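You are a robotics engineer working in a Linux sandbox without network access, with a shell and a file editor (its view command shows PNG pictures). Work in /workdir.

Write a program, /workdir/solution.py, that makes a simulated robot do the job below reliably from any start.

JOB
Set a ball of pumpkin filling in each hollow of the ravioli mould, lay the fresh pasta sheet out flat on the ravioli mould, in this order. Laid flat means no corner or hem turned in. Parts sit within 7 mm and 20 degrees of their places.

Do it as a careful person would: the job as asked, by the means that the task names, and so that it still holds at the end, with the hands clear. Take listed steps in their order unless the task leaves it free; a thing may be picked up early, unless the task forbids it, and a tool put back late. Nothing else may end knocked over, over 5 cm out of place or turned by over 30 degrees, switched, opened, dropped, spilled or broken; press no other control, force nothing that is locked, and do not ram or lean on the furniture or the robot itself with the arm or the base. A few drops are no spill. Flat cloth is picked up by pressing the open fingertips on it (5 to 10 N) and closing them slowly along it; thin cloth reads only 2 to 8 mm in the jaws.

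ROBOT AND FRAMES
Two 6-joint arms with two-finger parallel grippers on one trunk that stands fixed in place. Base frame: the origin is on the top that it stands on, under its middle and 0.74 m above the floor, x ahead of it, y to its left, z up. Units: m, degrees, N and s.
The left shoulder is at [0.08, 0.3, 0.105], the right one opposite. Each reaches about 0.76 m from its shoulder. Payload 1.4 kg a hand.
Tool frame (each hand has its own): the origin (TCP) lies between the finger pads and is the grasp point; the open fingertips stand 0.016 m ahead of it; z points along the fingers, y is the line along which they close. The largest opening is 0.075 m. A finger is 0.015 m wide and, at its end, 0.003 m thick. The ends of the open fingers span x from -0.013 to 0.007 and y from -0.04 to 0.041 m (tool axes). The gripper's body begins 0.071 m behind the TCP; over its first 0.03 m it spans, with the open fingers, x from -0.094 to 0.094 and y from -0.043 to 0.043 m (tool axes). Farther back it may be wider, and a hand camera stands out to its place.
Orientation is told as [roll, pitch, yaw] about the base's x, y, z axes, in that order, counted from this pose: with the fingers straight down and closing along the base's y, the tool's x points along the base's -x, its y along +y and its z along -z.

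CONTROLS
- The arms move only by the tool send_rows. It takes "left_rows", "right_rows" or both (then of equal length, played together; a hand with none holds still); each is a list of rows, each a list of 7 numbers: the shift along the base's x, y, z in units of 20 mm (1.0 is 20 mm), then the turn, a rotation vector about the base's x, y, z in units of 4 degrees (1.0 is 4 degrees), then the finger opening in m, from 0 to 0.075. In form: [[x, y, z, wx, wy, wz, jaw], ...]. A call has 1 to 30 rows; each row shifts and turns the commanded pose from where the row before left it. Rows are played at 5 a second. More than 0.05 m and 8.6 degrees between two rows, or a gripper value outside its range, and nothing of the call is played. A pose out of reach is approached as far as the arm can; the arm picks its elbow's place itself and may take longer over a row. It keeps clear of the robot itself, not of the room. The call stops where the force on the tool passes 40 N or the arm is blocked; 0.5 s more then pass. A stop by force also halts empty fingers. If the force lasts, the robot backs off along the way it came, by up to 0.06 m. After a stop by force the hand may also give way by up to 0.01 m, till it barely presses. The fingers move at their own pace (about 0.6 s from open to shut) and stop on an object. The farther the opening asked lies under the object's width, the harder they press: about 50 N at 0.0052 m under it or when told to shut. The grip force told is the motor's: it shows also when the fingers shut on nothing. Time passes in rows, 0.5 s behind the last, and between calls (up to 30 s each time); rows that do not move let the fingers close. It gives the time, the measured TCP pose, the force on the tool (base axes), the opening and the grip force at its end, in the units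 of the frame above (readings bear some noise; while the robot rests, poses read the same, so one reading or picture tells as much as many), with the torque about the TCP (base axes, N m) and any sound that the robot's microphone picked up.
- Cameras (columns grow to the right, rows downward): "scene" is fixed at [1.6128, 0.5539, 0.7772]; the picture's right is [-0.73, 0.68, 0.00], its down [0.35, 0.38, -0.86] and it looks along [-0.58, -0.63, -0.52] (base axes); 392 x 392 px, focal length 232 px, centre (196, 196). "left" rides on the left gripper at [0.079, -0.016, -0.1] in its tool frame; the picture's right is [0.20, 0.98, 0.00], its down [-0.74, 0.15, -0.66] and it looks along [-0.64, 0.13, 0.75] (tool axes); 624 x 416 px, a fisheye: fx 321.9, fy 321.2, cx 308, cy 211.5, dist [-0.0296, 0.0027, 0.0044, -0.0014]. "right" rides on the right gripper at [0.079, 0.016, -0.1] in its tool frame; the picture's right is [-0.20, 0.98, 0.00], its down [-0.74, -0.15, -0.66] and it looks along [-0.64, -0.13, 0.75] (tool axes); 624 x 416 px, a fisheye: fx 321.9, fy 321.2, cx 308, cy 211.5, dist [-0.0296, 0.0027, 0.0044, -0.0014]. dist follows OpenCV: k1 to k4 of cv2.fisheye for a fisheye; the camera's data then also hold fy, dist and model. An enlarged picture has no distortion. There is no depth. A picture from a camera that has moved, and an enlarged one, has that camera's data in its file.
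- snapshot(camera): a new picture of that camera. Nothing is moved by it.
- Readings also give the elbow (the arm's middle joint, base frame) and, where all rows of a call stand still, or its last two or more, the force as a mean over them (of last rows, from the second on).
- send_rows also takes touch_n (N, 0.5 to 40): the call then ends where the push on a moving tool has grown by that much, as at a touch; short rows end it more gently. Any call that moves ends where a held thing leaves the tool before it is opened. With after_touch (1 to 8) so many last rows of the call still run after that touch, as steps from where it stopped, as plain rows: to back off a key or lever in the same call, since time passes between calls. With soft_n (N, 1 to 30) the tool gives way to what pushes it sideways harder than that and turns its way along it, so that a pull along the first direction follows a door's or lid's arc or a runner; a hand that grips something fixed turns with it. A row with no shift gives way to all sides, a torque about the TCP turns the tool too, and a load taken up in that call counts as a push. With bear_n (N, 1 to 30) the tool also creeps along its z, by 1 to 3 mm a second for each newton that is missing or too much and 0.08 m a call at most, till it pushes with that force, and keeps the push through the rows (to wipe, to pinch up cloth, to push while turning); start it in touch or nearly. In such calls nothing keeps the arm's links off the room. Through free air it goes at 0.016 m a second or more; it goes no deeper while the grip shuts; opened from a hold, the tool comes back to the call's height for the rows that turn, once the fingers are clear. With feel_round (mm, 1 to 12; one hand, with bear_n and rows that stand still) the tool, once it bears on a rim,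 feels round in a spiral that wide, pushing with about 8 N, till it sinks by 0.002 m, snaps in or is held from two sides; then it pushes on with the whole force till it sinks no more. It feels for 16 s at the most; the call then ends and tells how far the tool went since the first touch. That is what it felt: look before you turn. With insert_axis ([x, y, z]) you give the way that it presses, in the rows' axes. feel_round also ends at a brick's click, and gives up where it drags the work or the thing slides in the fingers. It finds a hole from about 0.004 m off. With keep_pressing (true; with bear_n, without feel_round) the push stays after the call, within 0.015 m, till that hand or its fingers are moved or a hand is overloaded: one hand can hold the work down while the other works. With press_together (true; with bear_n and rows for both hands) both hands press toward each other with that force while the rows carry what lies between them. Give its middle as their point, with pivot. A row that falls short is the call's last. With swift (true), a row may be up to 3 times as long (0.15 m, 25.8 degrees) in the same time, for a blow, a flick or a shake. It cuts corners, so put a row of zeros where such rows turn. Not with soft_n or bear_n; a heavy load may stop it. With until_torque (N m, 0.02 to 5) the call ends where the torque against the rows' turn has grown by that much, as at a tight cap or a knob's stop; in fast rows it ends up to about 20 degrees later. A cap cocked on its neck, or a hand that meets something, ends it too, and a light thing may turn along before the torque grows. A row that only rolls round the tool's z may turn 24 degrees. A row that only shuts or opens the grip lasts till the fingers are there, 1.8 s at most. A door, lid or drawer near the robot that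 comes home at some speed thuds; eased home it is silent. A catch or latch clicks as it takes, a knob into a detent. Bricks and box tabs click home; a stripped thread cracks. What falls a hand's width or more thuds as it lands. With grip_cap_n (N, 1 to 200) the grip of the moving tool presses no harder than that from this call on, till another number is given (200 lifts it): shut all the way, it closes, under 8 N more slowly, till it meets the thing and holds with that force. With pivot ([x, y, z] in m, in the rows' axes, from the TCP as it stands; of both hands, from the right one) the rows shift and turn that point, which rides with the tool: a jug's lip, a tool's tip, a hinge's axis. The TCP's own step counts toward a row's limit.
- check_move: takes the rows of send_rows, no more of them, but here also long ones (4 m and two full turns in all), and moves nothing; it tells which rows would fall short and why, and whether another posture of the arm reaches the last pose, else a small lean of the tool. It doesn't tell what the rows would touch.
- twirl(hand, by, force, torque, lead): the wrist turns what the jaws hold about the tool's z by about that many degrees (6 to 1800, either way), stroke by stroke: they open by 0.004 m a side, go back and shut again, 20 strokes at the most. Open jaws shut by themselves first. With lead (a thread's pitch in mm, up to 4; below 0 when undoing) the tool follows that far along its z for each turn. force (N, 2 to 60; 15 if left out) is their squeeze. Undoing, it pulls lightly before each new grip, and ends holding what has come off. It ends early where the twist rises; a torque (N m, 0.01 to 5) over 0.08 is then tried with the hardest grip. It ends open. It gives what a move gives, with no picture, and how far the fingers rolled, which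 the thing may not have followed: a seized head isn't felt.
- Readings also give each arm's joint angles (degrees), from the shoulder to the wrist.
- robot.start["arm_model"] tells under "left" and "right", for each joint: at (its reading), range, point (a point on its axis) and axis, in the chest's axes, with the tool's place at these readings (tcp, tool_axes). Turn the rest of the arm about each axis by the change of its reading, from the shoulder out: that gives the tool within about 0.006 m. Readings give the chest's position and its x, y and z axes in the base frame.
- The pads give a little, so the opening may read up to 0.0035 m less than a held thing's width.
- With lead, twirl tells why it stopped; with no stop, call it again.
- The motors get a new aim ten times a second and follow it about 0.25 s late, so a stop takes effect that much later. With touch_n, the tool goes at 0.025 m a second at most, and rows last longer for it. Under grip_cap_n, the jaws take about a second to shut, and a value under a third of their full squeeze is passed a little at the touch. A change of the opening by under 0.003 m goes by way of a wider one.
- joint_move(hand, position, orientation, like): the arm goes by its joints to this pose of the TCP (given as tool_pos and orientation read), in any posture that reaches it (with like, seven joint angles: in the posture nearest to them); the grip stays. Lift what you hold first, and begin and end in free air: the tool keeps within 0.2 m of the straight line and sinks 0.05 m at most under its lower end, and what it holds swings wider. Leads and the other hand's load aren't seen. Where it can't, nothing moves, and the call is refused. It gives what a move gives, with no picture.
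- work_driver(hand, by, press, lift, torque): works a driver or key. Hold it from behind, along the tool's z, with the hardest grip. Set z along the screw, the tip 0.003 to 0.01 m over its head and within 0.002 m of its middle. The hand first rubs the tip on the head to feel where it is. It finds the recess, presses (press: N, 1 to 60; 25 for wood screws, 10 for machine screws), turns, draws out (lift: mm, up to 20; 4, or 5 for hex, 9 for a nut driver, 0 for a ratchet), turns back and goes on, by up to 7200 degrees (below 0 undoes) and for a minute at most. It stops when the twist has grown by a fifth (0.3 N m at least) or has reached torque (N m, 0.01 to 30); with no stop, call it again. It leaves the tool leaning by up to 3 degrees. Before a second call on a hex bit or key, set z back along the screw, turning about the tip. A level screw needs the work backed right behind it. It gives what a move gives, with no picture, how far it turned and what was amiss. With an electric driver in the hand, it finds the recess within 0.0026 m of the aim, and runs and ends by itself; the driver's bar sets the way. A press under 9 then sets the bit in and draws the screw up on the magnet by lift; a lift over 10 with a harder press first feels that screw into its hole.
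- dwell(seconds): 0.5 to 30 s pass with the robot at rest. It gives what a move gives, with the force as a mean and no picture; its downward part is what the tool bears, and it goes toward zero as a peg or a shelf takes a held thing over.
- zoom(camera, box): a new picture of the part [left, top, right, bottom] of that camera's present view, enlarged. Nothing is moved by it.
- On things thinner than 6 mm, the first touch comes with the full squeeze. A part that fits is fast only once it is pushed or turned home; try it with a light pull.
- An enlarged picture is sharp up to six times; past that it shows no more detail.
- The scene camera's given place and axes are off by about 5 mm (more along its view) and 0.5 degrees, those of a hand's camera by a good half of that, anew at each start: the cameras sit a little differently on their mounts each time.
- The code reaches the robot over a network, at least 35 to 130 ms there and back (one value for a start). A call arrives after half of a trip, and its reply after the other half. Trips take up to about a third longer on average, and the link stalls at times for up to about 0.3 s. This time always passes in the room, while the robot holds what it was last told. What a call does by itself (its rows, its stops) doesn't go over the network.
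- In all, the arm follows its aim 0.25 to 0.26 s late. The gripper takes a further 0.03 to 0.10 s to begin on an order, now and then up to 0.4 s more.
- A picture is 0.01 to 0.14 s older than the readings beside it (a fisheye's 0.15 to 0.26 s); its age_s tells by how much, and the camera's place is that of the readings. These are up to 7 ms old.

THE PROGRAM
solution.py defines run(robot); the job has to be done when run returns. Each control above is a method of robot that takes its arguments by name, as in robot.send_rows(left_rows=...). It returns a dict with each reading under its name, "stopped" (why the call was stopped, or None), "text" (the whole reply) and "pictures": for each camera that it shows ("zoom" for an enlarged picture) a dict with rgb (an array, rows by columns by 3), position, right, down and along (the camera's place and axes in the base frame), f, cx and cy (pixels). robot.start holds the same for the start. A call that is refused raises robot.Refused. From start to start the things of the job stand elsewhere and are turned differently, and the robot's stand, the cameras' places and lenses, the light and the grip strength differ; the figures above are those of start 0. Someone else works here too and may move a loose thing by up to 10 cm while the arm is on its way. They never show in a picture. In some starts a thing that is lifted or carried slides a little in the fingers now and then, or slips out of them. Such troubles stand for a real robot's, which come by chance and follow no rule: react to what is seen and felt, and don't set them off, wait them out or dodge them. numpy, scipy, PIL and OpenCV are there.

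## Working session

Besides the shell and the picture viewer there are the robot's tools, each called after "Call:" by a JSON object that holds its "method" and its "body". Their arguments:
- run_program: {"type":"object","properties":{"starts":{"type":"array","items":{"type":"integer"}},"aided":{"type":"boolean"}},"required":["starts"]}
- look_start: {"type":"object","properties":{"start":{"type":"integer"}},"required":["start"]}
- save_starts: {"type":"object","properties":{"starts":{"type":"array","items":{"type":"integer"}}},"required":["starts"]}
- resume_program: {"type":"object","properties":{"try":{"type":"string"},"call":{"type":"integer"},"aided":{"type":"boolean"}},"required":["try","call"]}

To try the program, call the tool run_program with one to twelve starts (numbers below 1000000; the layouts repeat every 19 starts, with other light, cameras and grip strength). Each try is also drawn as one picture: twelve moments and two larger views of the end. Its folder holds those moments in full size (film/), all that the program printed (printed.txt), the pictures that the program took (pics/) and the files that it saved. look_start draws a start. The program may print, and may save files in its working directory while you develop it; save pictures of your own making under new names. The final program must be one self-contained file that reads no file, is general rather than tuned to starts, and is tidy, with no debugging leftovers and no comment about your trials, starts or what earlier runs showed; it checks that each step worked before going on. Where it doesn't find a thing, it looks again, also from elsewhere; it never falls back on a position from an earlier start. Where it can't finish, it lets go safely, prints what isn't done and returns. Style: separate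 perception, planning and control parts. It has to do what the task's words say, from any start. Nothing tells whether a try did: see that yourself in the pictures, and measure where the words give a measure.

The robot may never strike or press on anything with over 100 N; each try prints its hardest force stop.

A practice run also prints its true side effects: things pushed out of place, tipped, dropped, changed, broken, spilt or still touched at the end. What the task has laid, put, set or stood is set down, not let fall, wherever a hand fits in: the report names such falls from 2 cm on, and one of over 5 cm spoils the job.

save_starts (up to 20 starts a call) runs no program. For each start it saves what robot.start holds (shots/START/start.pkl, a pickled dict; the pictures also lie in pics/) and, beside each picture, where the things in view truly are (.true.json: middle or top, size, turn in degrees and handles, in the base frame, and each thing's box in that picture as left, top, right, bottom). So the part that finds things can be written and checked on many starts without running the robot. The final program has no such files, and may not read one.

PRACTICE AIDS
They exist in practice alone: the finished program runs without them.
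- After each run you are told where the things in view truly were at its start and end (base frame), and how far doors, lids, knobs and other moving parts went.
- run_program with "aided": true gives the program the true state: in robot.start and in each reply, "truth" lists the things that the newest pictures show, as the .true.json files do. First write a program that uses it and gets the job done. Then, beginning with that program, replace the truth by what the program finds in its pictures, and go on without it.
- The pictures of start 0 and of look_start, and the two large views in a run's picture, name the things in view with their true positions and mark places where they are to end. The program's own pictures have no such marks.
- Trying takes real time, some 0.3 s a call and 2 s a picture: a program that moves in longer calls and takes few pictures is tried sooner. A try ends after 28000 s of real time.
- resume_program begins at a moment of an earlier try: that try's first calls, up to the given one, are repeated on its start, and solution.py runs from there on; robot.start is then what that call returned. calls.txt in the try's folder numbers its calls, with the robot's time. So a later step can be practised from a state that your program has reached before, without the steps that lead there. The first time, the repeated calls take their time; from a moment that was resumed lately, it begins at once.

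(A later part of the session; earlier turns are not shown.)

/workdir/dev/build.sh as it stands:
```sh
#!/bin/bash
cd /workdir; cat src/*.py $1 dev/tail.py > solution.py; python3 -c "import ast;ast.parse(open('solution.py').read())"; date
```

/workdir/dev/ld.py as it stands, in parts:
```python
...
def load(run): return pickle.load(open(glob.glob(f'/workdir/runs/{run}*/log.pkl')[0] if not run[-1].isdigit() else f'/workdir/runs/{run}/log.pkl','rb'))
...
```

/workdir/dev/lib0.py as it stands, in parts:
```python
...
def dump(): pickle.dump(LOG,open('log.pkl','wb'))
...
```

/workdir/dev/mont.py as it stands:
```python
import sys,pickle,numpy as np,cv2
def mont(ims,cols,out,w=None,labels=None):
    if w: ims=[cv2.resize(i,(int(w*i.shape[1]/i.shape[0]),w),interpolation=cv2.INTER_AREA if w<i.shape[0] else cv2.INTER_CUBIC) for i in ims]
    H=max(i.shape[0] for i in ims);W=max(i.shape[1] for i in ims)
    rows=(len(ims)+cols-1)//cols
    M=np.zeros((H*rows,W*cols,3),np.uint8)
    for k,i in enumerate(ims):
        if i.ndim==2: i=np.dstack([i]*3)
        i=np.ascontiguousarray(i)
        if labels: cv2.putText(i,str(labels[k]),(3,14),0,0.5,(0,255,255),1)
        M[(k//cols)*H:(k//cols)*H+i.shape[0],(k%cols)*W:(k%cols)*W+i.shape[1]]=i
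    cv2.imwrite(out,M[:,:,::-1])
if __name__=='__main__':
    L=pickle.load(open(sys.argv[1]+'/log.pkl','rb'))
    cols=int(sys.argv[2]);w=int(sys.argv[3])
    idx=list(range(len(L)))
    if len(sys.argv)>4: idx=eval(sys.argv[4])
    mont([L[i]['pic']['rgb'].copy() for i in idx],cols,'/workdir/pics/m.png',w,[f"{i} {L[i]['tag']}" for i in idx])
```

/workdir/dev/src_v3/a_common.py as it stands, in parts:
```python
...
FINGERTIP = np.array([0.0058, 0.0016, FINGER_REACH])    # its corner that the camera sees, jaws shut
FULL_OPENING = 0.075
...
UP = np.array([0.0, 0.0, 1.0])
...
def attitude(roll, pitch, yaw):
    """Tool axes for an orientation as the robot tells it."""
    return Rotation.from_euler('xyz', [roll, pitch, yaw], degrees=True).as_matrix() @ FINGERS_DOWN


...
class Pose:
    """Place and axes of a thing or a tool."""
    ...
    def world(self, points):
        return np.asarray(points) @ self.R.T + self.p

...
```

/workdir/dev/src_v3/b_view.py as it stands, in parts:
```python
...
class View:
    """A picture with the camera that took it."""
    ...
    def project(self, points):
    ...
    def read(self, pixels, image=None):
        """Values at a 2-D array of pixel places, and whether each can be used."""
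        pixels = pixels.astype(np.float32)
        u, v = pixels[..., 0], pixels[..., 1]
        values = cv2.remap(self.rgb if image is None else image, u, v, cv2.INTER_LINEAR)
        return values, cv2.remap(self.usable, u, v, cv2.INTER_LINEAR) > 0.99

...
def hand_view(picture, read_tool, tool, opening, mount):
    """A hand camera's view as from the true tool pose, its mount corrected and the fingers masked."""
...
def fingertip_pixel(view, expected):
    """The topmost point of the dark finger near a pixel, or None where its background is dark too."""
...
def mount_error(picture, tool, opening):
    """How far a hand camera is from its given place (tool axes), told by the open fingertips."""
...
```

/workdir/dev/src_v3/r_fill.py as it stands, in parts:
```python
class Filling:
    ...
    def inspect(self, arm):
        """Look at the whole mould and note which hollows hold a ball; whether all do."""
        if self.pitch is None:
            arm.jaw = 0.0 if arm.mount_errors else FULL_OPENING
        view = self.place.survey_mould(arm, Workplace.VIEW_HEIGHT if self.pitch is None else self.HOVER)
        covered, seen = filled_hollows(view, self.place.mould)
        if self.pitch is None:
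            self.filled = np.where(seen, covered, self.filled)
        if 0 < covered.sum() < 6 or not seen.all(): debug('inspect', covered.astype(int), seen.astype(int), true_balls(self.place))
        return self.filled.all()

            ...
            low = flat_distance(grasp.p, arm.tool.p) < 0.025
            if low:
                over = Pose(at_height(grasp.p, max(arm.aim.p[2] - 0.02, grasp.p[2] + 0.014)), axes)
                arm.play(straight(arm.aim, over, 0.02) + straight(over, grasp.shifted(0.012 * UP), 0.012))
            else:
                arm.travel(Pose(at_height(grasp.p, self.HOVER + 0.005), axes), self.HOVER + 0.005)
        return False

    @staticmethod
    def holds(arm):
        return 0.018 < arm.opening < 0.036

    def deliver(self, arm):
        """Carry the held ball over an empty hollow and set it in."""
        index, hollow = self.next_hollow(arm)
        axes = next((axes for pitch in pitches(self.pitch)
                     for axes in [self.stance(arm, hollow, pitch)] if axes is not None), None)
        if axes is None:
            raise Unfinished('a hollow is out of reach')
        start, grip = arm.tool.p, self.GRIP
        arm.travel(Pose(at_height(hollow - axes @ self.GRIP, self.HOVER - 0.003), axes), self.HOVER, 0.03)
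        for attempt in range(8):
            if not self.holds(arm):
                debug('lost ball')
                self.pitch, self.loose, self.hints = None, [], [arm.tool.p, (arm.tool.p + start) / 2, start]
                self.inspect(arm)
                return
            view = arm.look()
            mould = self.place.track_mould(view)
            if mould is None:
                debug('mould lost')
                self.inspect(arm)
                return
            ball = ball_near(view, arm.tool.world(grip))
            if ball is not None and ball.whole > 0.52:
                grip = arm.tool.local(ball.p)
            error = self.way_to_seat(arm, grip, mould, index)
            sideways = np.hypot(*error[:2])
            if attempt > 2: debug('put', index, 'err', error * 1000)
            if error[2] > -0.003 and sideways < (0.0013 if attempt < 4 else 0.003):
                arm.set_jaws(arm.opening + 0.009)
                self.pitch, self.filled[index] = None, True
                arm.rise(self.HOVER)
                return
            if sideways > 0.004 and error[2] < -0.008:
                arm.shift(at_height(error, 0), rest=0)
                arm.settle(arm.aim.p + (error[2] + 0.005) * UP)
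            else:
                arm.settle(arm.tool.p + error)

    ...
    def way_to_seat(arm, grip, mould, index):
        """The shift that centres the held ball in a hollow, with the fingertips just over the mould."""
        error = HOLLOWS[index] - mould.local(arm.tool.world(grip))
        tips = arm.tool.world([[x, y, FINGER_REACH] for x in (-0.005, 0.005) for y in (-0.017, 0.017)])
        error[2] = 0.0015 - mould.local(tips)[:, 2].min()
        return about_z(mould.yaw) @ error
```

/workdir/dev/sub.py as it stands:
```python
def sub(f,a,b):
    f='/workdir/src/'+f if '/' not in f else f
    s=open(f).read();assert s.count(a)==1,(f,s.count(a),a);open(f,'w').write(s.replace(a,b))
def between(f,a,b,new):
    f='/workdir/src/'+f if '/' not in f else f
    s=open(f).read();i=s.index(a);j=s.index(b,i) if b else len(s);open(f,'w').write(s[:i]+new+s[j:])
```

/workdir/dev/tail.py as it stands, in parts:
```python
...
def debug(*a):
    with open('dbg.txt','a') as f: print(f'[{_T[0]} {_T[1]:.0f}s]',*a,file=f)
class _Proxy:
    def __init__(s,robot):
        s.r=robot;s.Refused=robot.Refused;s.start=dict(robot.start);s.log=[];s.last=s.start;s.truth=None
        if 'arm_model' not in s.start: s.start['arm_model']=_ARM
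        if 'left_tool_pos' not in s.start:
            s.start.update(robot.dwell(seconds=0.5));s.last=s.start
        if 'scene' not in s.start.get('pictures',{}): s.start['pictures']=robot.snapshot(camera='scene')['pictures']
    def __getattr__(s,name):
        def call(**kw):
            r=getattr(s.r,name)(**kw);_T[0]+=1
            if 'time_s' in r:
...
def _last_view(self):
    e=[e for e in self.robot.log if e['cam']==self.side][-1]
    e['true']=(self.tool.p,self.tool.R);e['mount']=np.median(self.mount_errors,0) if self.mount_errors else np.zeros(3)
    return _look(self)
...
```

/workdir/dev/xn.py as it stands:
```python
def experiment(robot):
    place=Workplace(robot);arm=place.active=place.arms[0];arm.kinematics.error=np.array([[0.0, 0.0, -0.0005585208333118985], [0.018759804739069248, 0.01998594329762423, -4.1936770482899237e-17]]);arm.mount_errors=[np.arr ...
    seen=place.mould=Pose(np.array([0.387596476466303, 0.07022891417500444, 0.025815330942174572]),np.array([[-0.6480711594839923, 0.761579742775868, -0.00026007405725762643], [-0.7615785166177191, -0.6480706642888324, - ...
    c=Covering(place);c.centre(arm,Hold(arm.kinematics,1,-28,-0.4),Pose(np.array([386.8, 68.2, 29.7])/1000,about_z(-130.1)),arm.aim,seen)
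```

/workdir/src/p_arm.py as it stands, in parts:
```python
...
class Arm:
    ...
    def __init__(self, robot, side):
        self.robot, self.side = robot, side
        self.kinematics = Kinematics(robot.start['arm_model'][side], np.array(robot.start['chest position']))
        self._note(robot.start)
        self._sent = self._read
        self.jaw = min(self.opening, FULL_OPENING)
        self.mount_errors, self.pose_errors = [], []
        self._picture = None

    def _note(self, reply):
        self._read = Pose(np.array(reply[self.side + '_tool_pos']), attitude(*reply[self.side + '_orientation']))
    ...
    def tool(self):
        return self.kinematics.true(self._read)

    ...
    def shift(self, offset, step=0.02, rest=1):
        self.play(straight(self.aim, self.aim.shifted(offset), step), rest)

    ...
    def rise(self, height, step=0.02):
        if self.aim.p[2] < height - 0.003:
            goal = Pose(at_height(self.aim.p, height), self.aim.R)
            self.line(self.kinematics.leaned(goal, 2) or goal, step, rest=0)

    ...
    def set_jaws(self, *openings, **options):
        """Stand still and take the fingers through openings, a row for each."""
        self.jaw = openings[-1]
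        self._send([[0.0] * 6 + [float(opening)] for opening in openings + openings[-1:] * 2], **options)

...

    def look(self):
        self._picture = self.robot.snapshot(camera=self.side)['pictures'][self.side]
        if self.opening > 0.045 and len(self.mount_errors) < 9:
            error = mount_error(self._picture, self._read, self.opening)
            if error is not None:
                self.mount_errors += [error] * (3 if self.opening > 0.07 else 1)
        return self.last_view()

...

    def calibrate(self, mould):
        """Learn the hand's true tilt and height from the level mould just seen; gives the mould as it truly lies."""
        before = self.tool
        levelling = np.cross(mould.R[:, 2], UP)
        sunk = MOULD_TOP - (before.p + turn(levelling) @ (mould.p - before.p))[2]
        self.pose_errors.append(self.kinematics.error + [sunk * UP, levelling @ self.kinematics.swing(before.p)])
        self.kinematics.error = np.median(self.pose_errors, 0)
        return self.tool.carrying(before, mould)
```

View /workdir/pics/m.png

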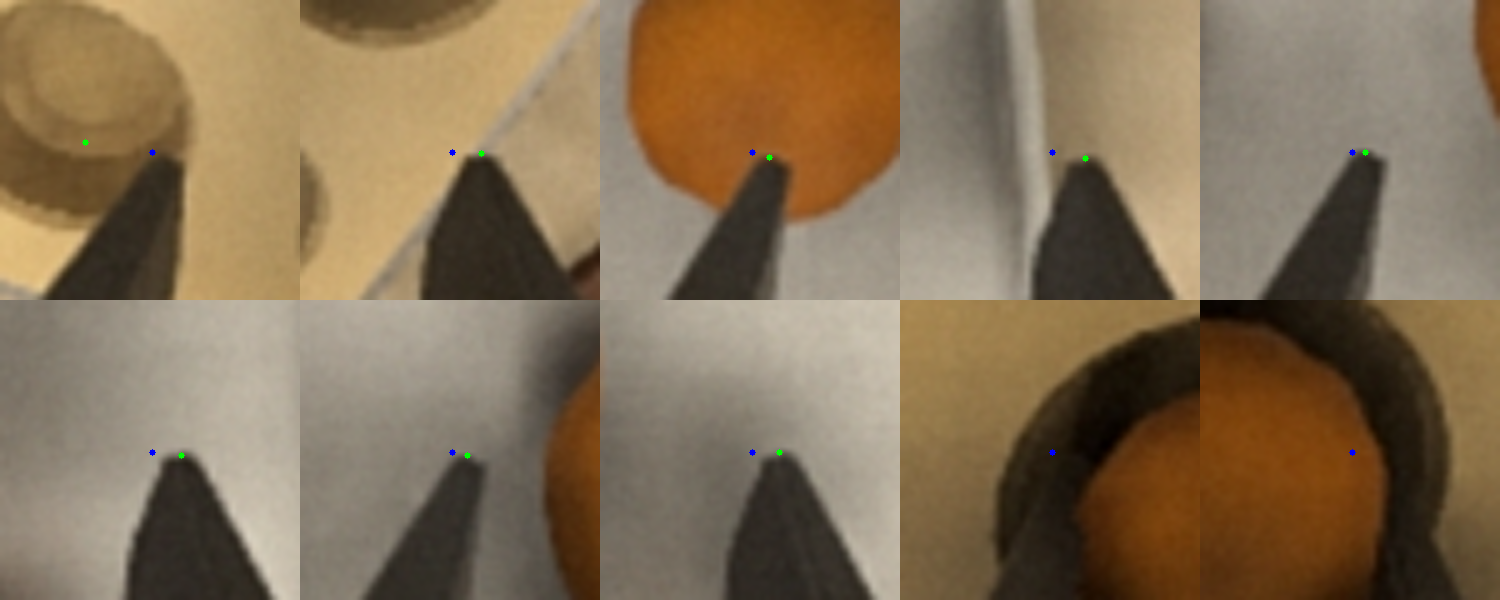

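```bash
cd /workdir; cat > dev/t8.py <<'EOF'
import sys,os;sys.path.insert(0,'dev')
from ld import *
P='/tmp/mount_pics.pkl'
if not os.path.exists(P):
    D={}
    for f in sorted(glob.glob('runs/*/log.pkl')):
        try: L=pickle.load(open(f,'rb'))
        except Exception: continue
        s=int(f.split('start')[1].split('/')[0])%1000000
        for e in L:
            if isinstance(e,dict) and e.get('cam') in('left','right') and e.get('w',0)>0.045 and 'R' in e: D.setdefault((s,e['cam']),[]).append((e['pic'],e['p'],e['R'],e['w']))
    for s in range(19):
        st=pickle.load(open(f'shots/{s}/start.pkl','rb'))
        for side in('left','right'): D.setdefault((s,side),[]).append((st['pictures'][side],np.array(st[side+'_tool_pos']),attitude(*st[side+'_orientation']),st[side+'_gripper_width']))
    pickle.dump({k:v[-40:] for k,v in D.items()},open(P,'wb'))
D=pickle.load(open(P,'rb'));tot=ok=bad=0;dev=[]
for k,v in sorted(D.items()):
    M=[mount_error(pic,Pose(p,R),w) for pic,p,R,w in v];G=np.array([m for m in M if m is not None])
    if len(G)<4: 
        if len(v)>=4 or M[-1] is None: print(k,len(v),len(G))
        continue
    med=np.median(G,0);d=np.linalg.norm(G-med,axis=1)*1000;dev+=list(d)
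    print(k,len(v),len(G),med*1000,'worst',np.sort(d)[-3:],'start',None if M[-1] is None else (M[-1]-med)*1000)
print(np.percentile(dev,[50,90,99,100]))
EOF
python3 dev/t8.py
```

```text
(0, 'left') 30 22 [-1.9 -0.4  2.1] worst [ 0.8  0.9 16.1] start [-0.6 -0.1  0.3]
(1, 'left') 40 17 [-0.2  3.4  1.1] worst [1.  1.  1.1] start [-0.6 -0.1  0.7]
(2, 'left') 40 34 [-1.9 -1.6  2.8] worst [ 1.   1.1 12. ] start [0.4 0.3 0.3]
(2, 'right') 40 39 [-2.  -1.9  7.3] worst [0.4 0.5 0.5] start [-0.5 -0.1  0. ]
(3, 'left') 20 13 [-0.8  0.1  5.5] worst [0.7 0.8 0.9] start [-0.7 -0.1  0.6]
(3, 'right') 6 5 [-4.8  1.9 10. ] worst [0.3 0.9 1.3] start [ 0.1  0.  -0.1]
(4, 'left') 23 9 [-2.6 -1.5  3.7] worst [0.6 0.6 0.6] start None
(5, 'left') 40 25 [ 2.8  2.3 -4.8] worst [0.8 0.9 1.1] start [-0.2 -0.   0.4]
(6, 'left') 31 20 [-1.   0.8 -0.2] worst [0.8 0.9 1.2] start [-0.1 -0.7  0. ]
(7, 'left') 3 1
(8, 'left') 14 8 [-1.6  4.7  1.3] worst [0.8 0.8 1.3] start None
(9, 'left') 28 16 [-0.9  1.3 -3.8] worst [0.7 0.9 1.1] start [ 0.1  0.  -0. ]
(10, 'left') 5 4 [ 4.7  0.6 -7.1] worst [0.3 0.3 0.4] start [0.3 0.2 0.1]
(12, 'left') 40 24 [1.7 4.3 1.1] worst [0.7 0.8 1.4] start None
(13, 'left') 40 30 [-0.   1.7 -0.7] worst [4.3 4.4 5.7] start None
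(13, 'right') 7 2
(14, 'left') 13 12 [-5.2  3.5  6.8] worst [0.7 1.1 1.1] start [-0.  -0.4  0.1]
(17, 'left') 1 0
[ 0.4  0.9  4.7 16.1]
```

```bash
cd /workdir; cat > /tmp/t.py <<'EOF'
import sys;sys.path.insert(0,'dev')
from ld import *
D=pickle.load(open('/tmp/mount_pics.pkl','rb'));ims=[];lab=[]
def info(view, expected):
    u, v = np.round(expected).astype(int)
    fine = 4
    window = cv2.resize(view.rgb[v - 22:v + 26, u - 26:u + 27].max(-1), None, fx=fine, fy=fine, interpolation=cv2.INTER_CUBIC)
    dark = np.percentile(window, 3)
    labels, _ = ndimage.label(window < (dark + np.median(window[:16 * fine])) / 2)
    sizes = np.bincount(labels[-1], minlength=2)
    rows, columns = np.nonzero(labels == 1 + sizes[1:].argmax())
    if len(rows) == 0 or rows.min() < 5 * fine: return 'top'
    top = rows.min();tip = rows < top + 3 * fine
    behind = window[top - 5 * fine:top - 3 * fine, int(columns[tip].mean())].min()
    return 'b%.1f a%.0f d%.1f'%(behind/dark,tip.sum()/16,window[min(top+4*fine,191),int(columns[tip].mean())]/dark)
for k in [(1,'left'),(4,'left'),(7,'left'),(13,'right'),(17,'left'),(13,'left'),(12,'left')]:
    n=0
    for pic,p,R,w in D[k][::-1]:
        t=Pose(p,R);m=mount_error(pic,t,w)
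        if m is not None and not (k==(13,'left') and np.linalg.norm(m-[0,.0017,-.0007])>0.003): continue
        n+=1
        if n>3: break
        v=View(pic);tips=t.world([(FINGERTIP + [0, w / 2, 0]) * [1, side, 1] for side in (-1, 1)])
        for px in v.project(tips):
            s=fingertip_pixel(v,px);u,y=np.round(px).astype(int)
            im=cv2.resize(pic['rgb'][y-25:y+25,u-25:u+25],None,fx=3,fy=3,interpolation=cv2.INTER_CUBIC)
            if s is not None: cv2.circle(im,tuple(int(x) for x in (s-[u-25,y-25]+0.5)*3),2,(0,255,0),-1)
            cv2.putText(im,info(v,px),(2,140),0,0.45,(255,255,255),1)
            ims.append(im);lab.append(f'{k[0]}{k[1][0]} {w*1000:.0f}')
mont(ims,8,'pics/m.png',None,lab)
EOF
python3 /tmp/t.py
```

```text
(no output)
```

View /workdir/pics/m.png

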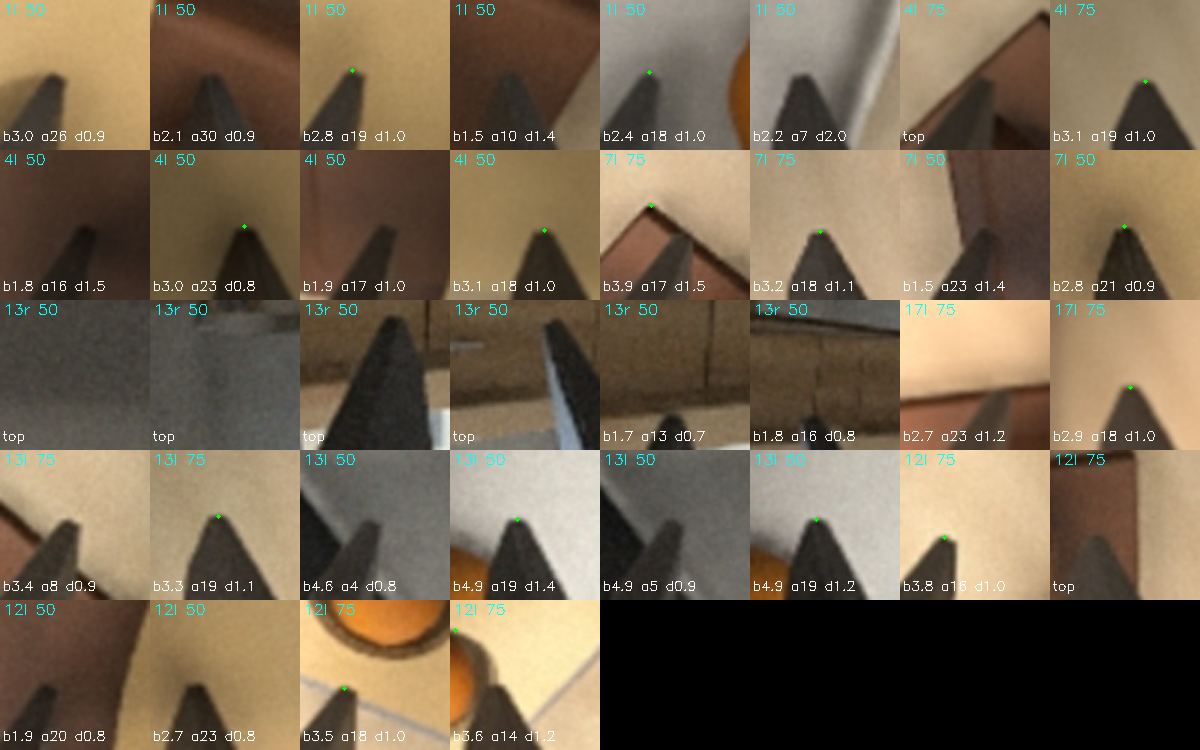

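```bash
cd /workdir; cat > /tmp/e.py <<'EOF'
exec(open('dev/sub.py').read())
sub('b_view.py','''    behind = window[top - 5 * fine:top - 3 * fine, int(columns[tip].mean())].min()
    if behind < 2 * dark or not 13 < tip.sum() / fine ** 2 < 23:
        return None
''','''    column = window[:, int(columns[tip].mean())]
    behind, within = column[top - 5 * fine:top - 3 * fine].min(), column[min(top + 4 * fine, len(column) - 1)]
    if behind < 2 * dark or within > 1.45 * dark or not 13 < tip.sum() / fine ** 2 < 23:
        return None
''')
sub('p_arm.py','''        self._picture = None

''','''        self._keep(robot.start['pictures'][side])

''')
between('p_arm.py','    def look(self):','    def calibrate(','''    def _keep(self, picture):
        self._picture = picture
        if self.opening > 0.045 and len(self.mount_errors) < 15:
            error = mount_error(picture, self._read, self.opening)
            self.mount_errors += [] if error is None else [error]

    @property
    def mount(self):
        """The camera's shift on its mount; between an even number of findings, the given place decides."""
        return np.median(self.mount_errors + [np.zeros(3)] * (1 - len(self.mount_errors) % 2), 0)

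    def look(self):
        self._keep(self.robot.snapshot(camera=self.side)['pictures'][self.side])
        return self.last_view()

    def last_view(self):
        return hand_view(self._picture, self._read, self.tool, self.opening, self.mount)

''')
sub('r_fill.py','arm.jaw = 0.0 if arm.mount_errors else FULL_OPENING','arm.jaw = 0.0 if len(arm.mount_errors) > 2 else FULL_OPENING')
sub('r_fill.py','''        start, grip = arm.tool.p, self.GRIP
''','''        start, grip, clearance = arm.tool.p, self.GRIP, 0.0025
''')
sub('r_fill.py','''            error = self.way_to_seat(arm, grip, mould, index)
''','''            error = self.way_to_seat(arm, grip, mould, index, clearance)
''')
sub('r_fill.py','''                arm.set_jaws(arm.opening + 0.009)
                self.pitch, self.filled[index] = None, True
                arm.rise(self.HOVER)
                return
            if sideways > 0.004''','''                if self.release(arm):
                    self.pitch, self.filled[index] = None, True
                    arm.rise(self.HOVER)
                    return
                clearance += 0.004
                arm.shift(0.005 * UP)
            elif sideways > 0.004''')
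sub('r_fill.py','''    @staticmethod
    def way_to_seat(arm, grip, mould, index):
        """The shift that centres the held ball in a hollow, with the fingertips just over the mould."""''','''    @staticmethod
    def release(arm):
        """Let the ball go; if the fingers catch on the hollow's wall instead, shut them on it again."""
        wide = arm.opening + 0.009
        arm.set_jaws(wide)
        if arm.opening < wide - 0.003:
            arm.set_jaws(wide)
        if arm.opening < wide - 0.003:
            debug('jammed', arm.opening)
            arm.set_jaws(0.0)
        return arm.jaw > 0

    @staticmethod
    def way_to_seat(arm, grip, mould, index, clearance):
        """The shift that centres the held ball in a hollow, with the fingertips just clear of the mould."""''')
sub('r_fill.py','error[2] = 0.0015 - mould','error[2] = clearance - mould')
sub('dev/tail.py',"e['mount']=np.median(self.mount_errors,0) if self.mount_errors else np.zeros(3)","e['mount']=self.mount")
sub('dev/tail.py',"""s.start['pictures']=robot.snapshot(camera='scene')['pictures']
""","""s.start['pictures']=robot.snapshot(camera='scene')['pictures']
        for c in('left','right'):
            if c not in s.start['pictures']: s.start['pictures'].update(robot.snapshot(camera=c)['pictures'])
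""")
EOF
python3 /tmp/e.py; python3 dev/t8.py | tail -22; dev/build.sh
```

```text
(0, 'left') 30 20 [-1.9 -0.5  2.1] worst [0.7 0.8 0.9] start [-0.6 -0.1  0.3]
(1, 'left') 40 17 [-0.2  3.4  1.1] worst [1.  1.  1.1] start [-0.6 -0.1  0.7]
(2, 'left') 40 33 [-1.9 -1.6  2.8] worst [0.9 1.  1.1] start [0.4 0.3 0.3]
(2, 'right') 40 39 [-2.  -1.9  7.3] worst [0.4 0.5 0.5] start [-0.5 -0.1  0. ]
(3, 'left') 20 13 [-0.8  0.1  5.5] worst [0.7 0.8 0.9] start [-0.7 -0.1  0.6]
(3, 'right') 6 5 [-4.8  1.9 10. ] worst [0.3 0.9 1.3] start [ 0.1  0.  -0.1]
(4, 'left') 23 9 [-2.6 -1.5  3.7] worst [0.6 0.6 0.6] start None
(5, 'left') 40 25 [ 2.8  2.3 -4.8] worst [0.8 0.9 1.1] start [-0.2 -0.   0.4]
(6, 'left') 31 20 [-1.   0.8 -0.2] worst [0.8 0.9 1.2] start [-0.1 -0.7  0. ]
(7, 'left') 3 1
(8, 'left') 14 8 [-1.6  4.7  1.3] worst [0.8 0.8 1.3] start None
(9, 'left') 28 16 [-0.9  1.3 -3.8] worst [0.7 0.9 1.1] start [ 0.1  0.  -0. ]
(10, 'left') 5 4 [ 4.7  0.6 -7.1] worst [0.3 0.3 0.4] start [0.3 0.2 0.1]
(12, 'left') 40 24 [1.7 4.3 1.1] worst [0.7 0.8 1.4] start None
(13, 'left') 40 16 [ 0.   1.6 -1. ] worst [0.4 0.6 1.1] start None
(13, 'right') 7 2
(14, 'left') 13 12 [-5.2  3.5  6.8] worst [0.7 1.1 1.1] start [-0.  -0.4  0.1]
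(17, 'left') 1 0
[0.3 0.8 1.2 1.4]
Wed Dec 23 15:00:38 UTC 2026
```

Call:
{"method": "run_program", "body": {"starts": [2,4,6,7,8,10], "aided": true}}

```text
start 2: the program ran to its end; ended at 266 s after 229 calls; force stops 0; side effects: none; picture: runs/030_start2/film.png
truly, at the start (base frame, m): ravioli mould middle [0.4, 0.122, 0.013], turned 49.0 degrees; pumpkin filling ball middle [0.254, -0.11, 0.018], turned -117.0 degrees; fresh pasta sheet middle [0.597, 0.287, 0.024], its own corners [[0.573, 0.178, 0.001], [0.707, 0.312, 0.01], [0.617, 0.396, 0.029], [0.487, 0.265, 0.029]], 99% lying open; ravioli mould top [0.4, 0.122, 0.026], turned 49.0 degrees; pasta board middle [0.587, 0.313, 0.014], turned 37.0 degrees; white platter middle [0.18, -0.131, 0.006], turned 45.0 degrees
truly, at the end (base frame, m): ravioli mould middle [0.4, 0.122, 0.013], turned 49.0 degrees; fresh pasta sheet middle [0.4, 0.119, 0.032], its own corners [[0.387, 0.006, 0.027], [0.509, 0.151, 0.027], [0.408, 0.229, 0.027], [0.298, 0.092, 0.027]], 98% lying open; ravioli mould top [0.4, 0.122, 0.026], turned 49.0 degrees; white platter middle [0.18, -0.131, 0.006], turned 45.0 degrees

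start 4: the program ran to its end; ended at 349 s after 333 calls; force stops 0; side effects: none; picture: runs/030_start4/film.png
truly, at the start (base frame, m): ravioli mould middle [0.391, 0.091, 0.013], turned 53.0 degrees; pumpkin filling ball middle [0.254, -0.114, 0.018], turned -119.0 degrees; fresh pasta sheet middle [0.597, 0.287, 0.025], its own corners [[0.572, 0.177, 0.009], [0.704, 0.313, 0.001], [0.617, 0.396, 0.029], [0.487, 0.266, 0.029]], 99% lying open; ravioli mould top [0.391, 0.091, 0.026], turned 53.0 degrees; pasta board middle [0.569, 0.286, 0.014], turned 49.0 degrees; white platter middle [0.18, -0.133, 0.006], turned 43.0 degrees
truly, at the end (base frame, m): ravioli mould middle [0.391, 0.09, 0.013], turned 53.0 degrees; pumpkin filling ball middle [0.325, 0.057, 0.021], turned -140.0 degrees; fresh pasta sheet middle [0.4, 0.09, 0.032], its own corners [[0.405, -0.025, 0.022], [0.502, 0.137, 0.025], [0.39, 0.2, 0.027], [0.352, 0.064, 0.025]], 97% lying open; ravioli mould top [0.391, 0.09, 0.026], turned 53.0 degrees; white platter middle [0.18, -0.133, 0.006], turned 43.0 degrees

start 6: the program ran to its end; ended at 320 s after 265 calls; force stops 0; side effects: none; picture: runs/030_start6/film.png
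truly, at the start (base frame, m): ravioli mould middle [0.396, 0.1, 0.013], turned 42.0 degrees; pumpkin filling ball middle [0.195, -0.056, 0.018], turned 49.0 degrees; fresh pasta sheet middle [0.598, 0.287, 0.024], its own corners [[0.578, 0.18, 0.001], [0.703, 0.309, 0.001], [0.617, 0.396, 0.029], [0.494, 0.266, 0.001]], 98% lying open; ravioli mould top [0.396, 0.1, 0.026], turned 42.0 degrees; pasta board middle [0.615, 0.334, 0.014], turned 76.0 degrees; white platter middle [0.183, -0.129, 0.006], turned 52.0 degrees
truly, at the end (base frame, m): ravioli mould middle [0.396, 0.1, 0.013], turned 42.0 degrees; fresh pasta sheet middle [0.404, 0.1, 0.032], its own corners [[0.386, -0.013, 0.023], [0.514, 0.125, 0.024], [0.417, 0.209, 0.027], [0.3, 0.076, 0.028]], 99% lying open; ravioli mould top [0.396, 0.1, 0.026], turned 42.0 degrees; white platter middle [0.183, -0.129, 0.006], turned 52.0 degrees

start 7: the program ran to its end; ended at 249 s after 233 calls; force stops 0; side effects: none; picture: runs/030_start7/film.png
truly, at the start (base frame, m): ravioli mould middle [0.387, 0.077, 0.013], turned 31.0 degrees; pumpkin filling ball middle [0.255, -0.112, 0.018], turned -121.0 degrees; pumpkin filling ball middle [0.152, -0.1, 0.018], turned -175.0 degrees; pumpkin filling ball middle [0.204, -0.058, 0.018], turned 39.0 degrees; fresh pasta sheet middle [0.597, 0.287, 0.027], its own corners [[0.577, 0.172, 0.029], [0.703, 0.311, 0.001], [0.617, 0.396, 0.029], [0.488, 0.266, 0.019]], 100% lying open; ravioli mould top [0.387, 0.077, 0.026], turned 31.0 degrees; pasta board middle [0.591, 0.29, 0.014], turned 60.0 degrees; white platter middle [0.18, -0.128, 0.006], turned 42.0 degrees
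truly, at the end (base frame, m): ravioli mould middle [0.387, 0.077, 0.013], turned 31.0 degrees; fresh pasta sheet middle [0.388, 0.076, 0.032], its own corners [[0.341, -0.027, 0.027], [0.501, 0.074, 0.027], [0.427, 0.178, 0.027], [0.282, 0.075, 0.029]], 98% lying open; ravioli mould top [0.387, 0.077, 0.026], turned 31.0 degrees; white platter middle [0.18, -0.128, 0.006], turned 42.0 degrees

start 8: the program ran to its end; ended at 227 s after 234 calls; force stops 0; side effects: none; picture: runs/030_start8/film.png
truly, at the start (base frame, m): ravioli mould middle [0.403, 0.08, 0.013], turned 42.0 degrees; pumpkin filling ball middle [0.156, -0.21, 0.018], turned 50.0 degrees; pumpkin filling ball middle [0.203, -0.158, 0.018], turned 2.0 degrees; pumpkin filling ball middle [0.253, -0.114, 0.018], turned -118.0 degrees; pumpkin filling ball middle [0.107, -0.153, 0.018], turned -51.0 degrees; pumpkin filling ball middle [0.15, -0.107, 0.018], turned -173.0 degrees; pumpkin filling ball middle [0.2, -0.063, 0.018], turned 42.0 degrees; fresh pasta sheet middle [0.596, 0.287, 0.019], its own corners [[0.571, 0.176, 0.001], [0.706, 0.31, 0.001], [0.619, 0.395, 0.029], [0.488, 0.265, 0.029]], 96% lying open; ravioli mould top [0.403, 0.08, 0.026], turned 42.0 degrees; pasta board middle [0.553, 0.316, 0.014], turned 57.0 degrees; white platter middle [0.179, -0.134, 0.006], turned 44.0 degrees
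truly, at the end (base frame, m): ravioli mould middle [0.403, 0.08, 0.013], turned 42.0 degrees; pumpkin filling ball middle [0.333, 0.058, 0.021], turned 63.0 degrees; fresh pasta sheet middle [0.404, 0.08, 0.032], its own corners [[0.379, -0.031, 0.027], [0.514, 0.1, 0.027], [0.42, 0.188, 0.026], [0.327, 0.08, 0.029]], 96% lying open; ravioli mould top [0.403, 0.08, 0.026], turned 42.0 degrees; white platter middle [0.179, -0.134, 0.006], turned 44.0 degrees

start 10: the program ran to its end; ended at 256 s after 218 calls; force stops 0; side effects: none; picture: runs/030_start10/film.png
truly, at the start (base frame, m): ravioli mould middle [0.4, 0.097, 0.013], turned 43.0 degrees; pumpkin filling ball middle [0.264, -0.112, 0.018], turned -113.0 degrees; fresh pasta sheet middle [0.597, 0.287, 0.019], its own corners [[0.572, 0.176, 0.001], [0.707, 0.311, 0.001], [0.619, 0.395, 0.029], [0.489, 0.265, 0.029]], 97% lying open; ravioli mould top [0.4, 0.097, 0.026], turned 43.0 degrees; pasta board middle [0.567, 0.333, 0.014], turned 50.0 degrees; white platter middle [0.192, -0.138, 0.006], turned 49.0 degrees
truly, at the end (base frame, m): ravioli mould middle [0.4, 0.097, 0.013], turned 43.0 degrees; fresh pasta sheet middle [0.4, 0.098, 0.032], its own corners [[0.38, -0.014, 0.027], [0.51, 0.122, 0.027], [0.414, 0.207, 0.026], [0.297, 0.074, 0.03]], 98% lying open; ravioli mould top [0.4, 0.097, 0.026], turned 43.0 degrees; white platter middle [0.192, -0.138, 0.006], turned 49.0 degrees
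```

```bash
cd /workdir; cat > dev/sum.sh <<'EOF'
#!/bin/bash
for d in runs/$1_start*; do echo "== $d $(cat $d/printed.txt | head -2)"; grep -v -E " survey | hem |nudged|inspect \[0 0 0 0 0 0\]|inspect \[1 1 1 1 1 1\]| lane | end " $d/dbg.txt | sed -E 's/ (-?[0-9]+,-?[0-9]+,z2[01],t[0-9] ?){6}$//; s/the commanded pose.*//; s/ +/ /g' | cut -c1-${2:-170}; done
EOF
chmod +x dev/sum.sh; dev/sum.sh 030; cat dev/laid.py
```

```text
== runs/030_start10 
[151 159s] sheet [600.4 283.6] -139.9 footing -3 TRUE [597,287,19] -135.0 h
[164 178s] slide [ 0. 32.] True [ 0.5 -1.6 -5. ]
[170 189s] sheet [607.9 311.7] -141.0 footing 10 TRUE [603,315,22] -136.4 h
[171 189s] hold left 1 -20 [8, 0, 0, 0, 0, 0]
[195 216s] touch 1.7 [70.4 -1.5 7.7] -1.2
[199 226s] pinched 3.0
[201 232s] entry TRUE [-166,2,65] [[-106,54,114],[-182,64,-25],[-234,-48,6],[-126,-52,117]] 0.46 top 0.159 3.0
[202 232s] mould at entry [-0.1 -1.4 0. ] 0.3
[214 249s] laid [ 1.1 -4. ] 2 6 TRUE [-1,-1,6] [[90,68,1],[-97,57,1],[-85,-71,0],[91,-53,4]] 0.98 top 0.043 2,-2,z21,t0
== runs/030_start2 
[167 173s] sheet [602. 287.7] -134.0 footing 5 TRUE [597,287,24] -134.9 h
[177 189s] slide [ 0. 16.] True [-0.6 -2.4 3. ]
[183 198s] sheet [600.5 299.7] -137.0 footing 16 TRUE [599,299,26] -138.7 h
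[184 198s] hold left 1 -12 [4, 0, 0, 0, 0, 0]
[205 223s] touch -2.8 [71.1 -0.3 12.2] -0.4
[209 234s] pinched 2.9
[211 239s] entry TRUE [-157,1,66] [[-108,61,109],[-203,65,1],[-202,-65,1],[-116,-52,115]] 0.47 top 0.159 2.9
[212 239s] mould at entry [-5.6 -0.1 0. ] -0.0
[225 258s] laid [ 0. -1.] 0 0 TRUE [2,2,6] [[96,66,1],[-93,63,1],[-86,-64,1],[90,-57,1]] 0.98 top 0.043 -0,-1,z21,t0
== runs/030_start4 
[111 106s] take failed left [ 198.6 -158.8 22.6] pitch -12 50.3
[141 132s] put 0 err [ 0.8 0.1 -0.4]
[182 182s] sheet [596.2 290.8] -133.5 footing 29 TRUE [597,287,25] -134.6 h
[183 182s] hold left 1 -16 [0, 0, 0, 0, 0, 0]
[206 208s] touch -2.5 [69.8 -2.4 11.9] -1.8
[207 210s] ! ['stopped in row 7 (left hand): the held thing left the tool; 
[210 213s] pinched 2.1
[212 218s] entry TRUE [-166,5,57] [[-102,51,119],[-223,73,3],[-226,-56,-4],[-104,-27,101]] 0.58 top 0.155 2.1
[213 218s] mould at entry [-1.5 0.1 0. ] -0.0
[227 236s] laid [-7.9 -2.3] 2 423 TRUE [-9,1,6] [[83,70,1],[-105,58,-2],[-94,-70,0],[45,-36,-9]] 0.96 top 0.044 1,-1,z21,t0 -4,0,z21,t0
[235 246s] nudge [70.1 0. 0. ] [7.9 0. 0. ] [72.4 -0.9 2. ]
[245 254s] laid [-9. -1.3] 2 563 TRUE [-11,2,6] [[81,72,0],[-108,59,-3],[-95,-69,0],[45,-31,-12]] 0.96 top 0.043 1,-1,z21,t0 -4,0,z21,t0
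[253 264s] nudge [69. 0. 0.] [9. 0. 0.] [70.6 -0. 2.5]
[262 272s] laid [-8. -1.3] 2 532 TRUE [-11,3,6] [[80,75,-1],[-108,59,-3],[-94,-70,1],[44,-25,-11]] 0.97 top 0.042 2,-1,z21,t0 -3,1,z21,t0
[270 282s] nudge [70. 0. 0.] [8. 0. 0.] [71.7 -0.2 3.2]
[280 291s] laid [-7. -0.2] 2 531 TRUE [-9,5,6] [[81,76,-2],[-107,59,-2],[-92,-68,1],[44,-22,-8]] 0.97 top 0.042 1,-1,z21,t0 -3,1,z21,t0
[288 300s] nudge [71. 0. 0.] [7. 0. 0.] [72.3 -0. 3.3]
[297 308s] laid [-5. 0.8] 2 535 TRUE [-6,5,6] [[83,78,-2],[-105,60,-2],[-89,-67,1],[44,-19,-5]] 0.97 top 0.042 1,-1,z21,t0 -4,2,z21,t0
[305 318s] nudge [73. 0. 0.] [5. 0. 0.] [74.8 -0.8 3.3]
[313 325s] laid [-5. 0.8] 2 524 TRUE [-6,7,6] [[83,79,-3],[-104,60,-2],[-89,-67,1],[44,-17,-3]] 0.97 top 0.042 1,-1,z21,t0 -4,2,z21,t0
[321 335s] nudge [73. 0. 0.] [5. 0. 0.] [74.7 -1.2 3.8]
[329 342s] laid [-4. 0.9] 2 515 TRUE [-5,7,6] [[83,80,-4],[-104,60,-1],[-87,-67,1],[44,-15,-1]] 0.97 top 0.042 1,-1,z21,t0 -4,2,z21,t0
== runs/030_start6 
[165 176s] sheet [597.3 287.4] -137.8 footing -24 TRUE [598,287,24] -133.8 h
[180 196s] slide [39. 31.2] True [ 5.5 0.7 -6.7]
[186 208s] sheet [630.5 317.1] -149.8 footing 0 TRUE [630,319,24] -145.0 h
[199 227s] slide [16. -8.] True [ 0.9 -1. -4.8]
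[205 238s] sheet [639.7 314.5] -143.0 footing 18 TRUE [639,314,23] -139.3 h
[206 238s] hold left 1 -32 [0, 0, 0, 0, 0, 0]
[228 266s] touch 1.1 [70.1 1.3 8.4] 0.5
[232 273s] pinched 2.7
[234 278s] entry TRUE [-168,-5,63] [[-124,64,122],[-236,36,3],[-183,-81,-11],[-123,-47,121]] 0.44 top 0.16 2.7
[235 278s] mould at entry [ 2.7 -0.7 0. ] 0.1
[247 296s] laid [ 0.5 -11. ] 8 69 TRUE [1,-6,6] [[83,72,0],[-101,40,-1],[-76,-84,-6],[98,-47,1]] 0.97 top 0.044 -1,-0,z21,t0
[255 306s] nudge [-31. 34.2 0. ] [ 0. 11. 0.] [-31.5 37.7 3.5]
[261 312s] laid [0. 0.] -1 12 TRUE [-6,5,6] [[83,77,-3],[-104,60,-2],[-89,-67,1],[87,-46,2]] 0.99 top 0.041 -1,-0,z21,t0
== runs/030_start7 
[32 32s] put 1 err [-0. 1.1 0.2]
[87 86s] put 0 err [-0. -1.5 0.6]
[90 88s] put 0 err [-1.2 -0.2 -0.5]
[124 119s] take failed left [401.6 13. 10.5] pitch -8 50.0
[182 177s] inspect [1 1 1 1 0 1] [1 1 1 1 0 1]
[186 182s] sheet [597.9 285.2] -142.6 footing 19 TRUE [597,287,27] -133.5 h
[187 182s] hold left 1 -16 [16, 0, 0, 0, 0, 0]
[210 209s] touch 0.0 [69.5 0.7 9.4] -0.2
[214 219s] pinched 3.1
[216 225s] entry TRUE [-154,6,61] [[-112,62,112],[-167,72,-25],[-201,-45,8],[-115,-43,105]] 0.32 top 0.157 3.1
[217 225s] mould at entry [-5.7 -2.6 0. ] 0.2
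[229 241s] laid [ 0. -1.] 1 1 TRUE [0,1,6] [[93,65,1],[-96,61,1],[-86,-66,1],[91,-52,3]] 0.98 top 0.044 0,-1,z21,t0 -1,-1,z21,t0 -1,-1,z21,t0
== runs/030_start8 
[188 163s] sheet [601.6 285.8] -137.0 footing 11 TRUE [596,287,19] -135.2 h
[189 163s] hold left 1 -20 [0, 0, 0, 0, 0, 0]
[210 187s] touch -4.5 [70.1 -2. 13.9] -1.0
[211 190s] ! ['stopped in row 6 (left hand): the held thing left the tool; 
[214 198s] pinched 2.5
[216 202s] entry TRUE [-157,3,63] [[-111,65,110],[-168,66,-25],[-226,-44,7],[-122,-55,115]] 0.42 top 0.159 2.5
[217 202s] mould at entry [-8. 1.1 0. ] -0.0
[230 219s] laid [ 0. -2.] 0 130 TRUE [-1,1,6] [[92,66,1],[-96,59,1],[-85,-69,0],[56,-51,3]] 0.96 top 0.049
exec(open('/workdir/dev/ld.py').read())
ims=[];labs=[]
for r in sys.argv[1:]:
    for i,e in enumerate(load(r)):
        x=e.get('extra')
        if x and x[0]=='laid': ims.append(e['pic']['rgb'][0:260,120:500].copy());labs.append(f'{r} {i}')
mont(ims,2 if len(ims)<5 else 4,'pics/m.png',420 if len(ims)<5 else 270,labs)
```

```bash
cd /workdir; cat > dev/seq.py <<'EOF'
exec(open('/workdir/dev/ld.py').read())
ims=[];labs=[]
for r in sys.argv[1:]:
    L=load(r);k=[i for i,e in enumerate(L) if e.get('extra') and e['extra'][0]=='touch'][-1]
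    S=[(i,e) for i,e in enumerate(L) if i>k and e['cam']!='scene'][:5]
    for i,e in S: ims.append(e['pic']['rgb'][0:300,112:512].copy());labs.append(f'{r} {i}')
    ims+= [ims[-1]*0]*(5-len(S));labs+=['']*(5-len(S))
mont(ims,5,'pics/m.png',270,labs)
EOF
python3 dev/seq.py 030_start4 030_start8 030_start2 030_start7
```

```text
(no output)
```

View /workdir/pics/m.png

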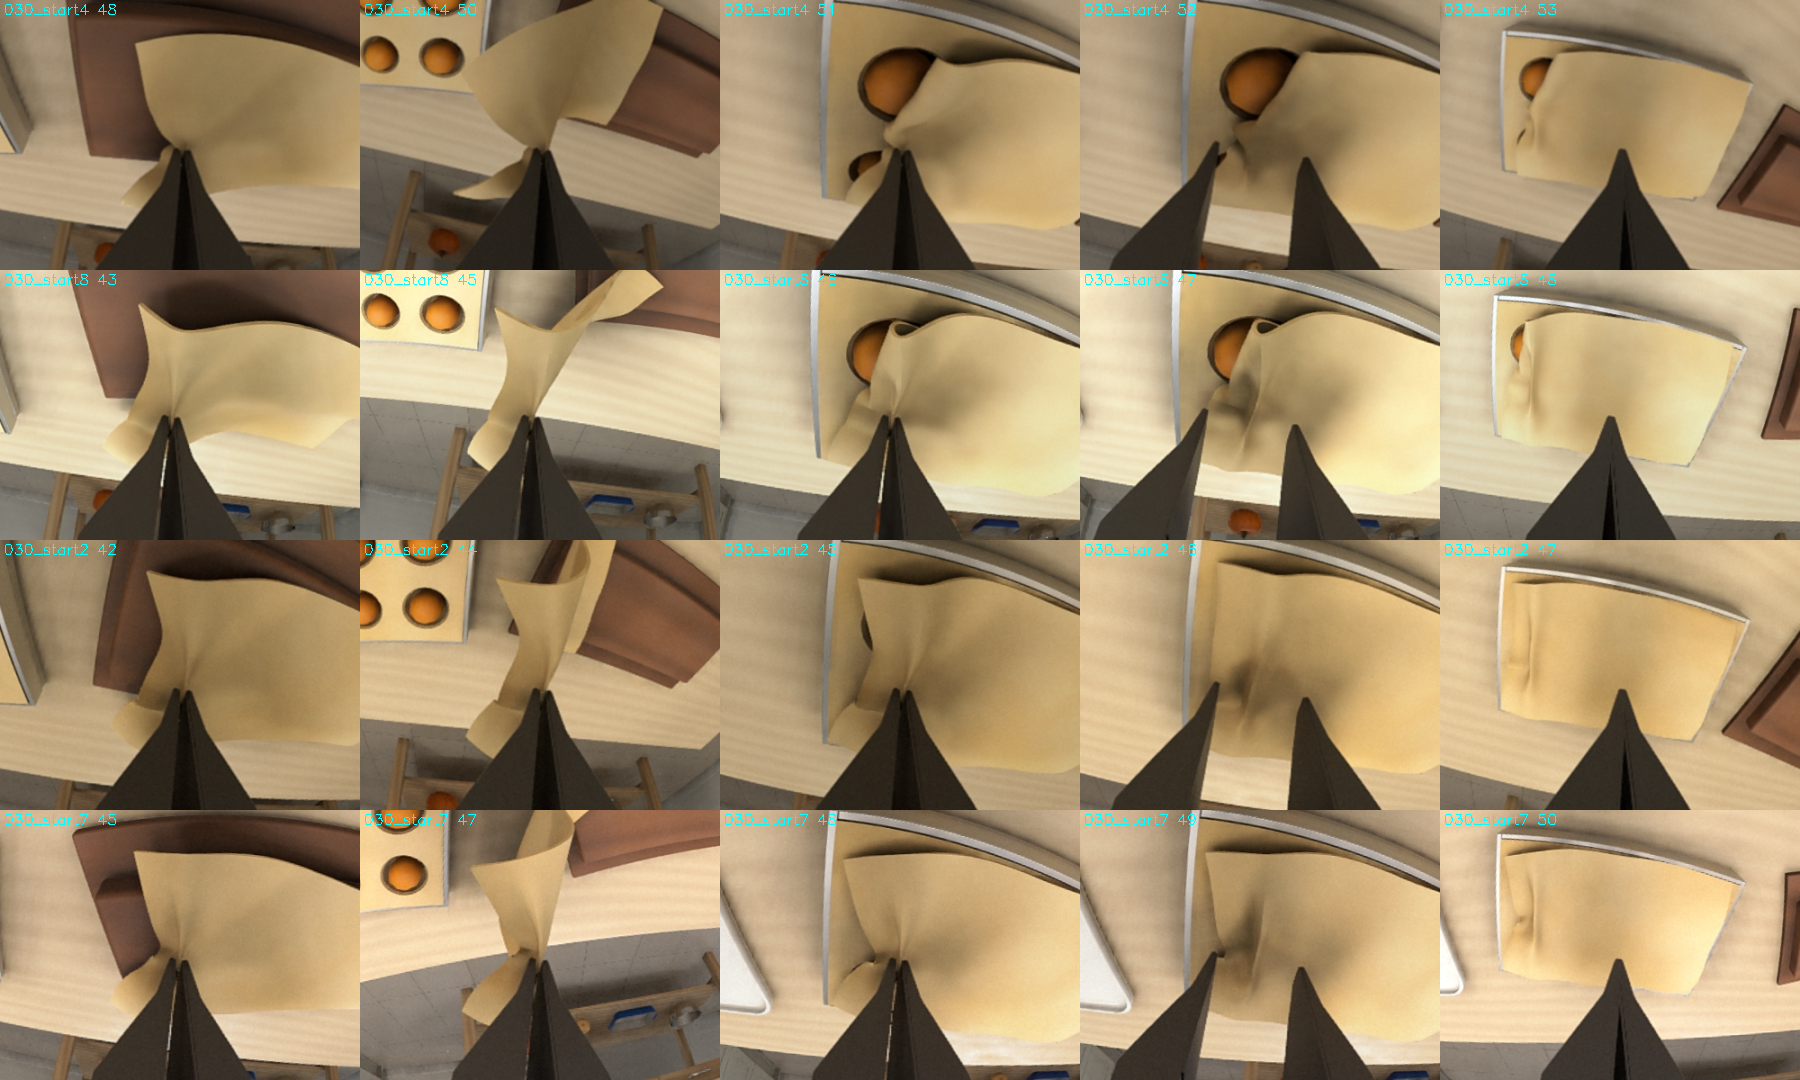

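```bash
cd /workdir; cat dev/mkxn.py; grep -h -E "lane|pinched|hold|touch" runs/030_start{4,8}/dbg.txt
```

```text
# experiment that starts at the 'laid' look of a run: mkxn.py RUN
exec(open('/workdir/dev/ld.py').read())
import re
run=sys.argv[1];L=load(run);e=[e for e in L if e.get('extra') and e['extra'][0]=='laid'][0]
k=Kinematics(pickle.load(open('shots/0/start.pkl','rb'))['arm_model']['left'],np.array([0,0,0.105]))
err=np.array([e['true'][0]-e['p'],turn_of(e['true'][1]@e['R'].T)])@k.swing(e['p'])
d=open(f'runs/{run}/dbg.txt').read()
ln=[float(x) for x in re.findall(r'-?\d+\.?\d*',re.findall(r'lane (.*)',d)[-1])]
h=re.findall(r'hold left (-?\d) (-?\d+)',d)[-1]
open('dev/xn.py','w').write(f'''def experiment(robot):
    place=Workplace(robot);arm=place.active=place.arms[0];arm.kinematics.error=np.array({err.tolist()});arm.mount_errors=[np.array({e['mount'].tolist()})]
    seen=place.mould=Pose(np.array({e['extra'][1][0].tolist()}),np.array({e['extra'][1][1].tolist()}))
    c=Covering(place);c.centre(arm,Hold(arm.kinematics,{h[0]},{h[1]},{ln[4]}),Pose(np.array({ln[:3]})/1000,about_z({ln[3]})),arm.aim,seen)
''')
[183 182s] hold left 1 -16 [0, 0, 0, 0, 0, 0]
[189 191s] lane [390.6  86.3  27.5] -126.6 skew 2.5 [-1.9 -0.1 -0.3]
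[206 208s] touch -2.5 [69.8 -2.4 11.9] -1.8
[210 213s] pinched 2.1
[189 163s] hold left 1 -20 [0, 0, 0, 0, 0, 0]
[195 173s] lane [401.2  70.5  31.2] -137.8 skew -1.6 [-2.9  0.1 -1. ]
[210 187s] touch -4.5 [70.1 -2.  13.9] -1.0
[214 198s] pinched 2.5
```

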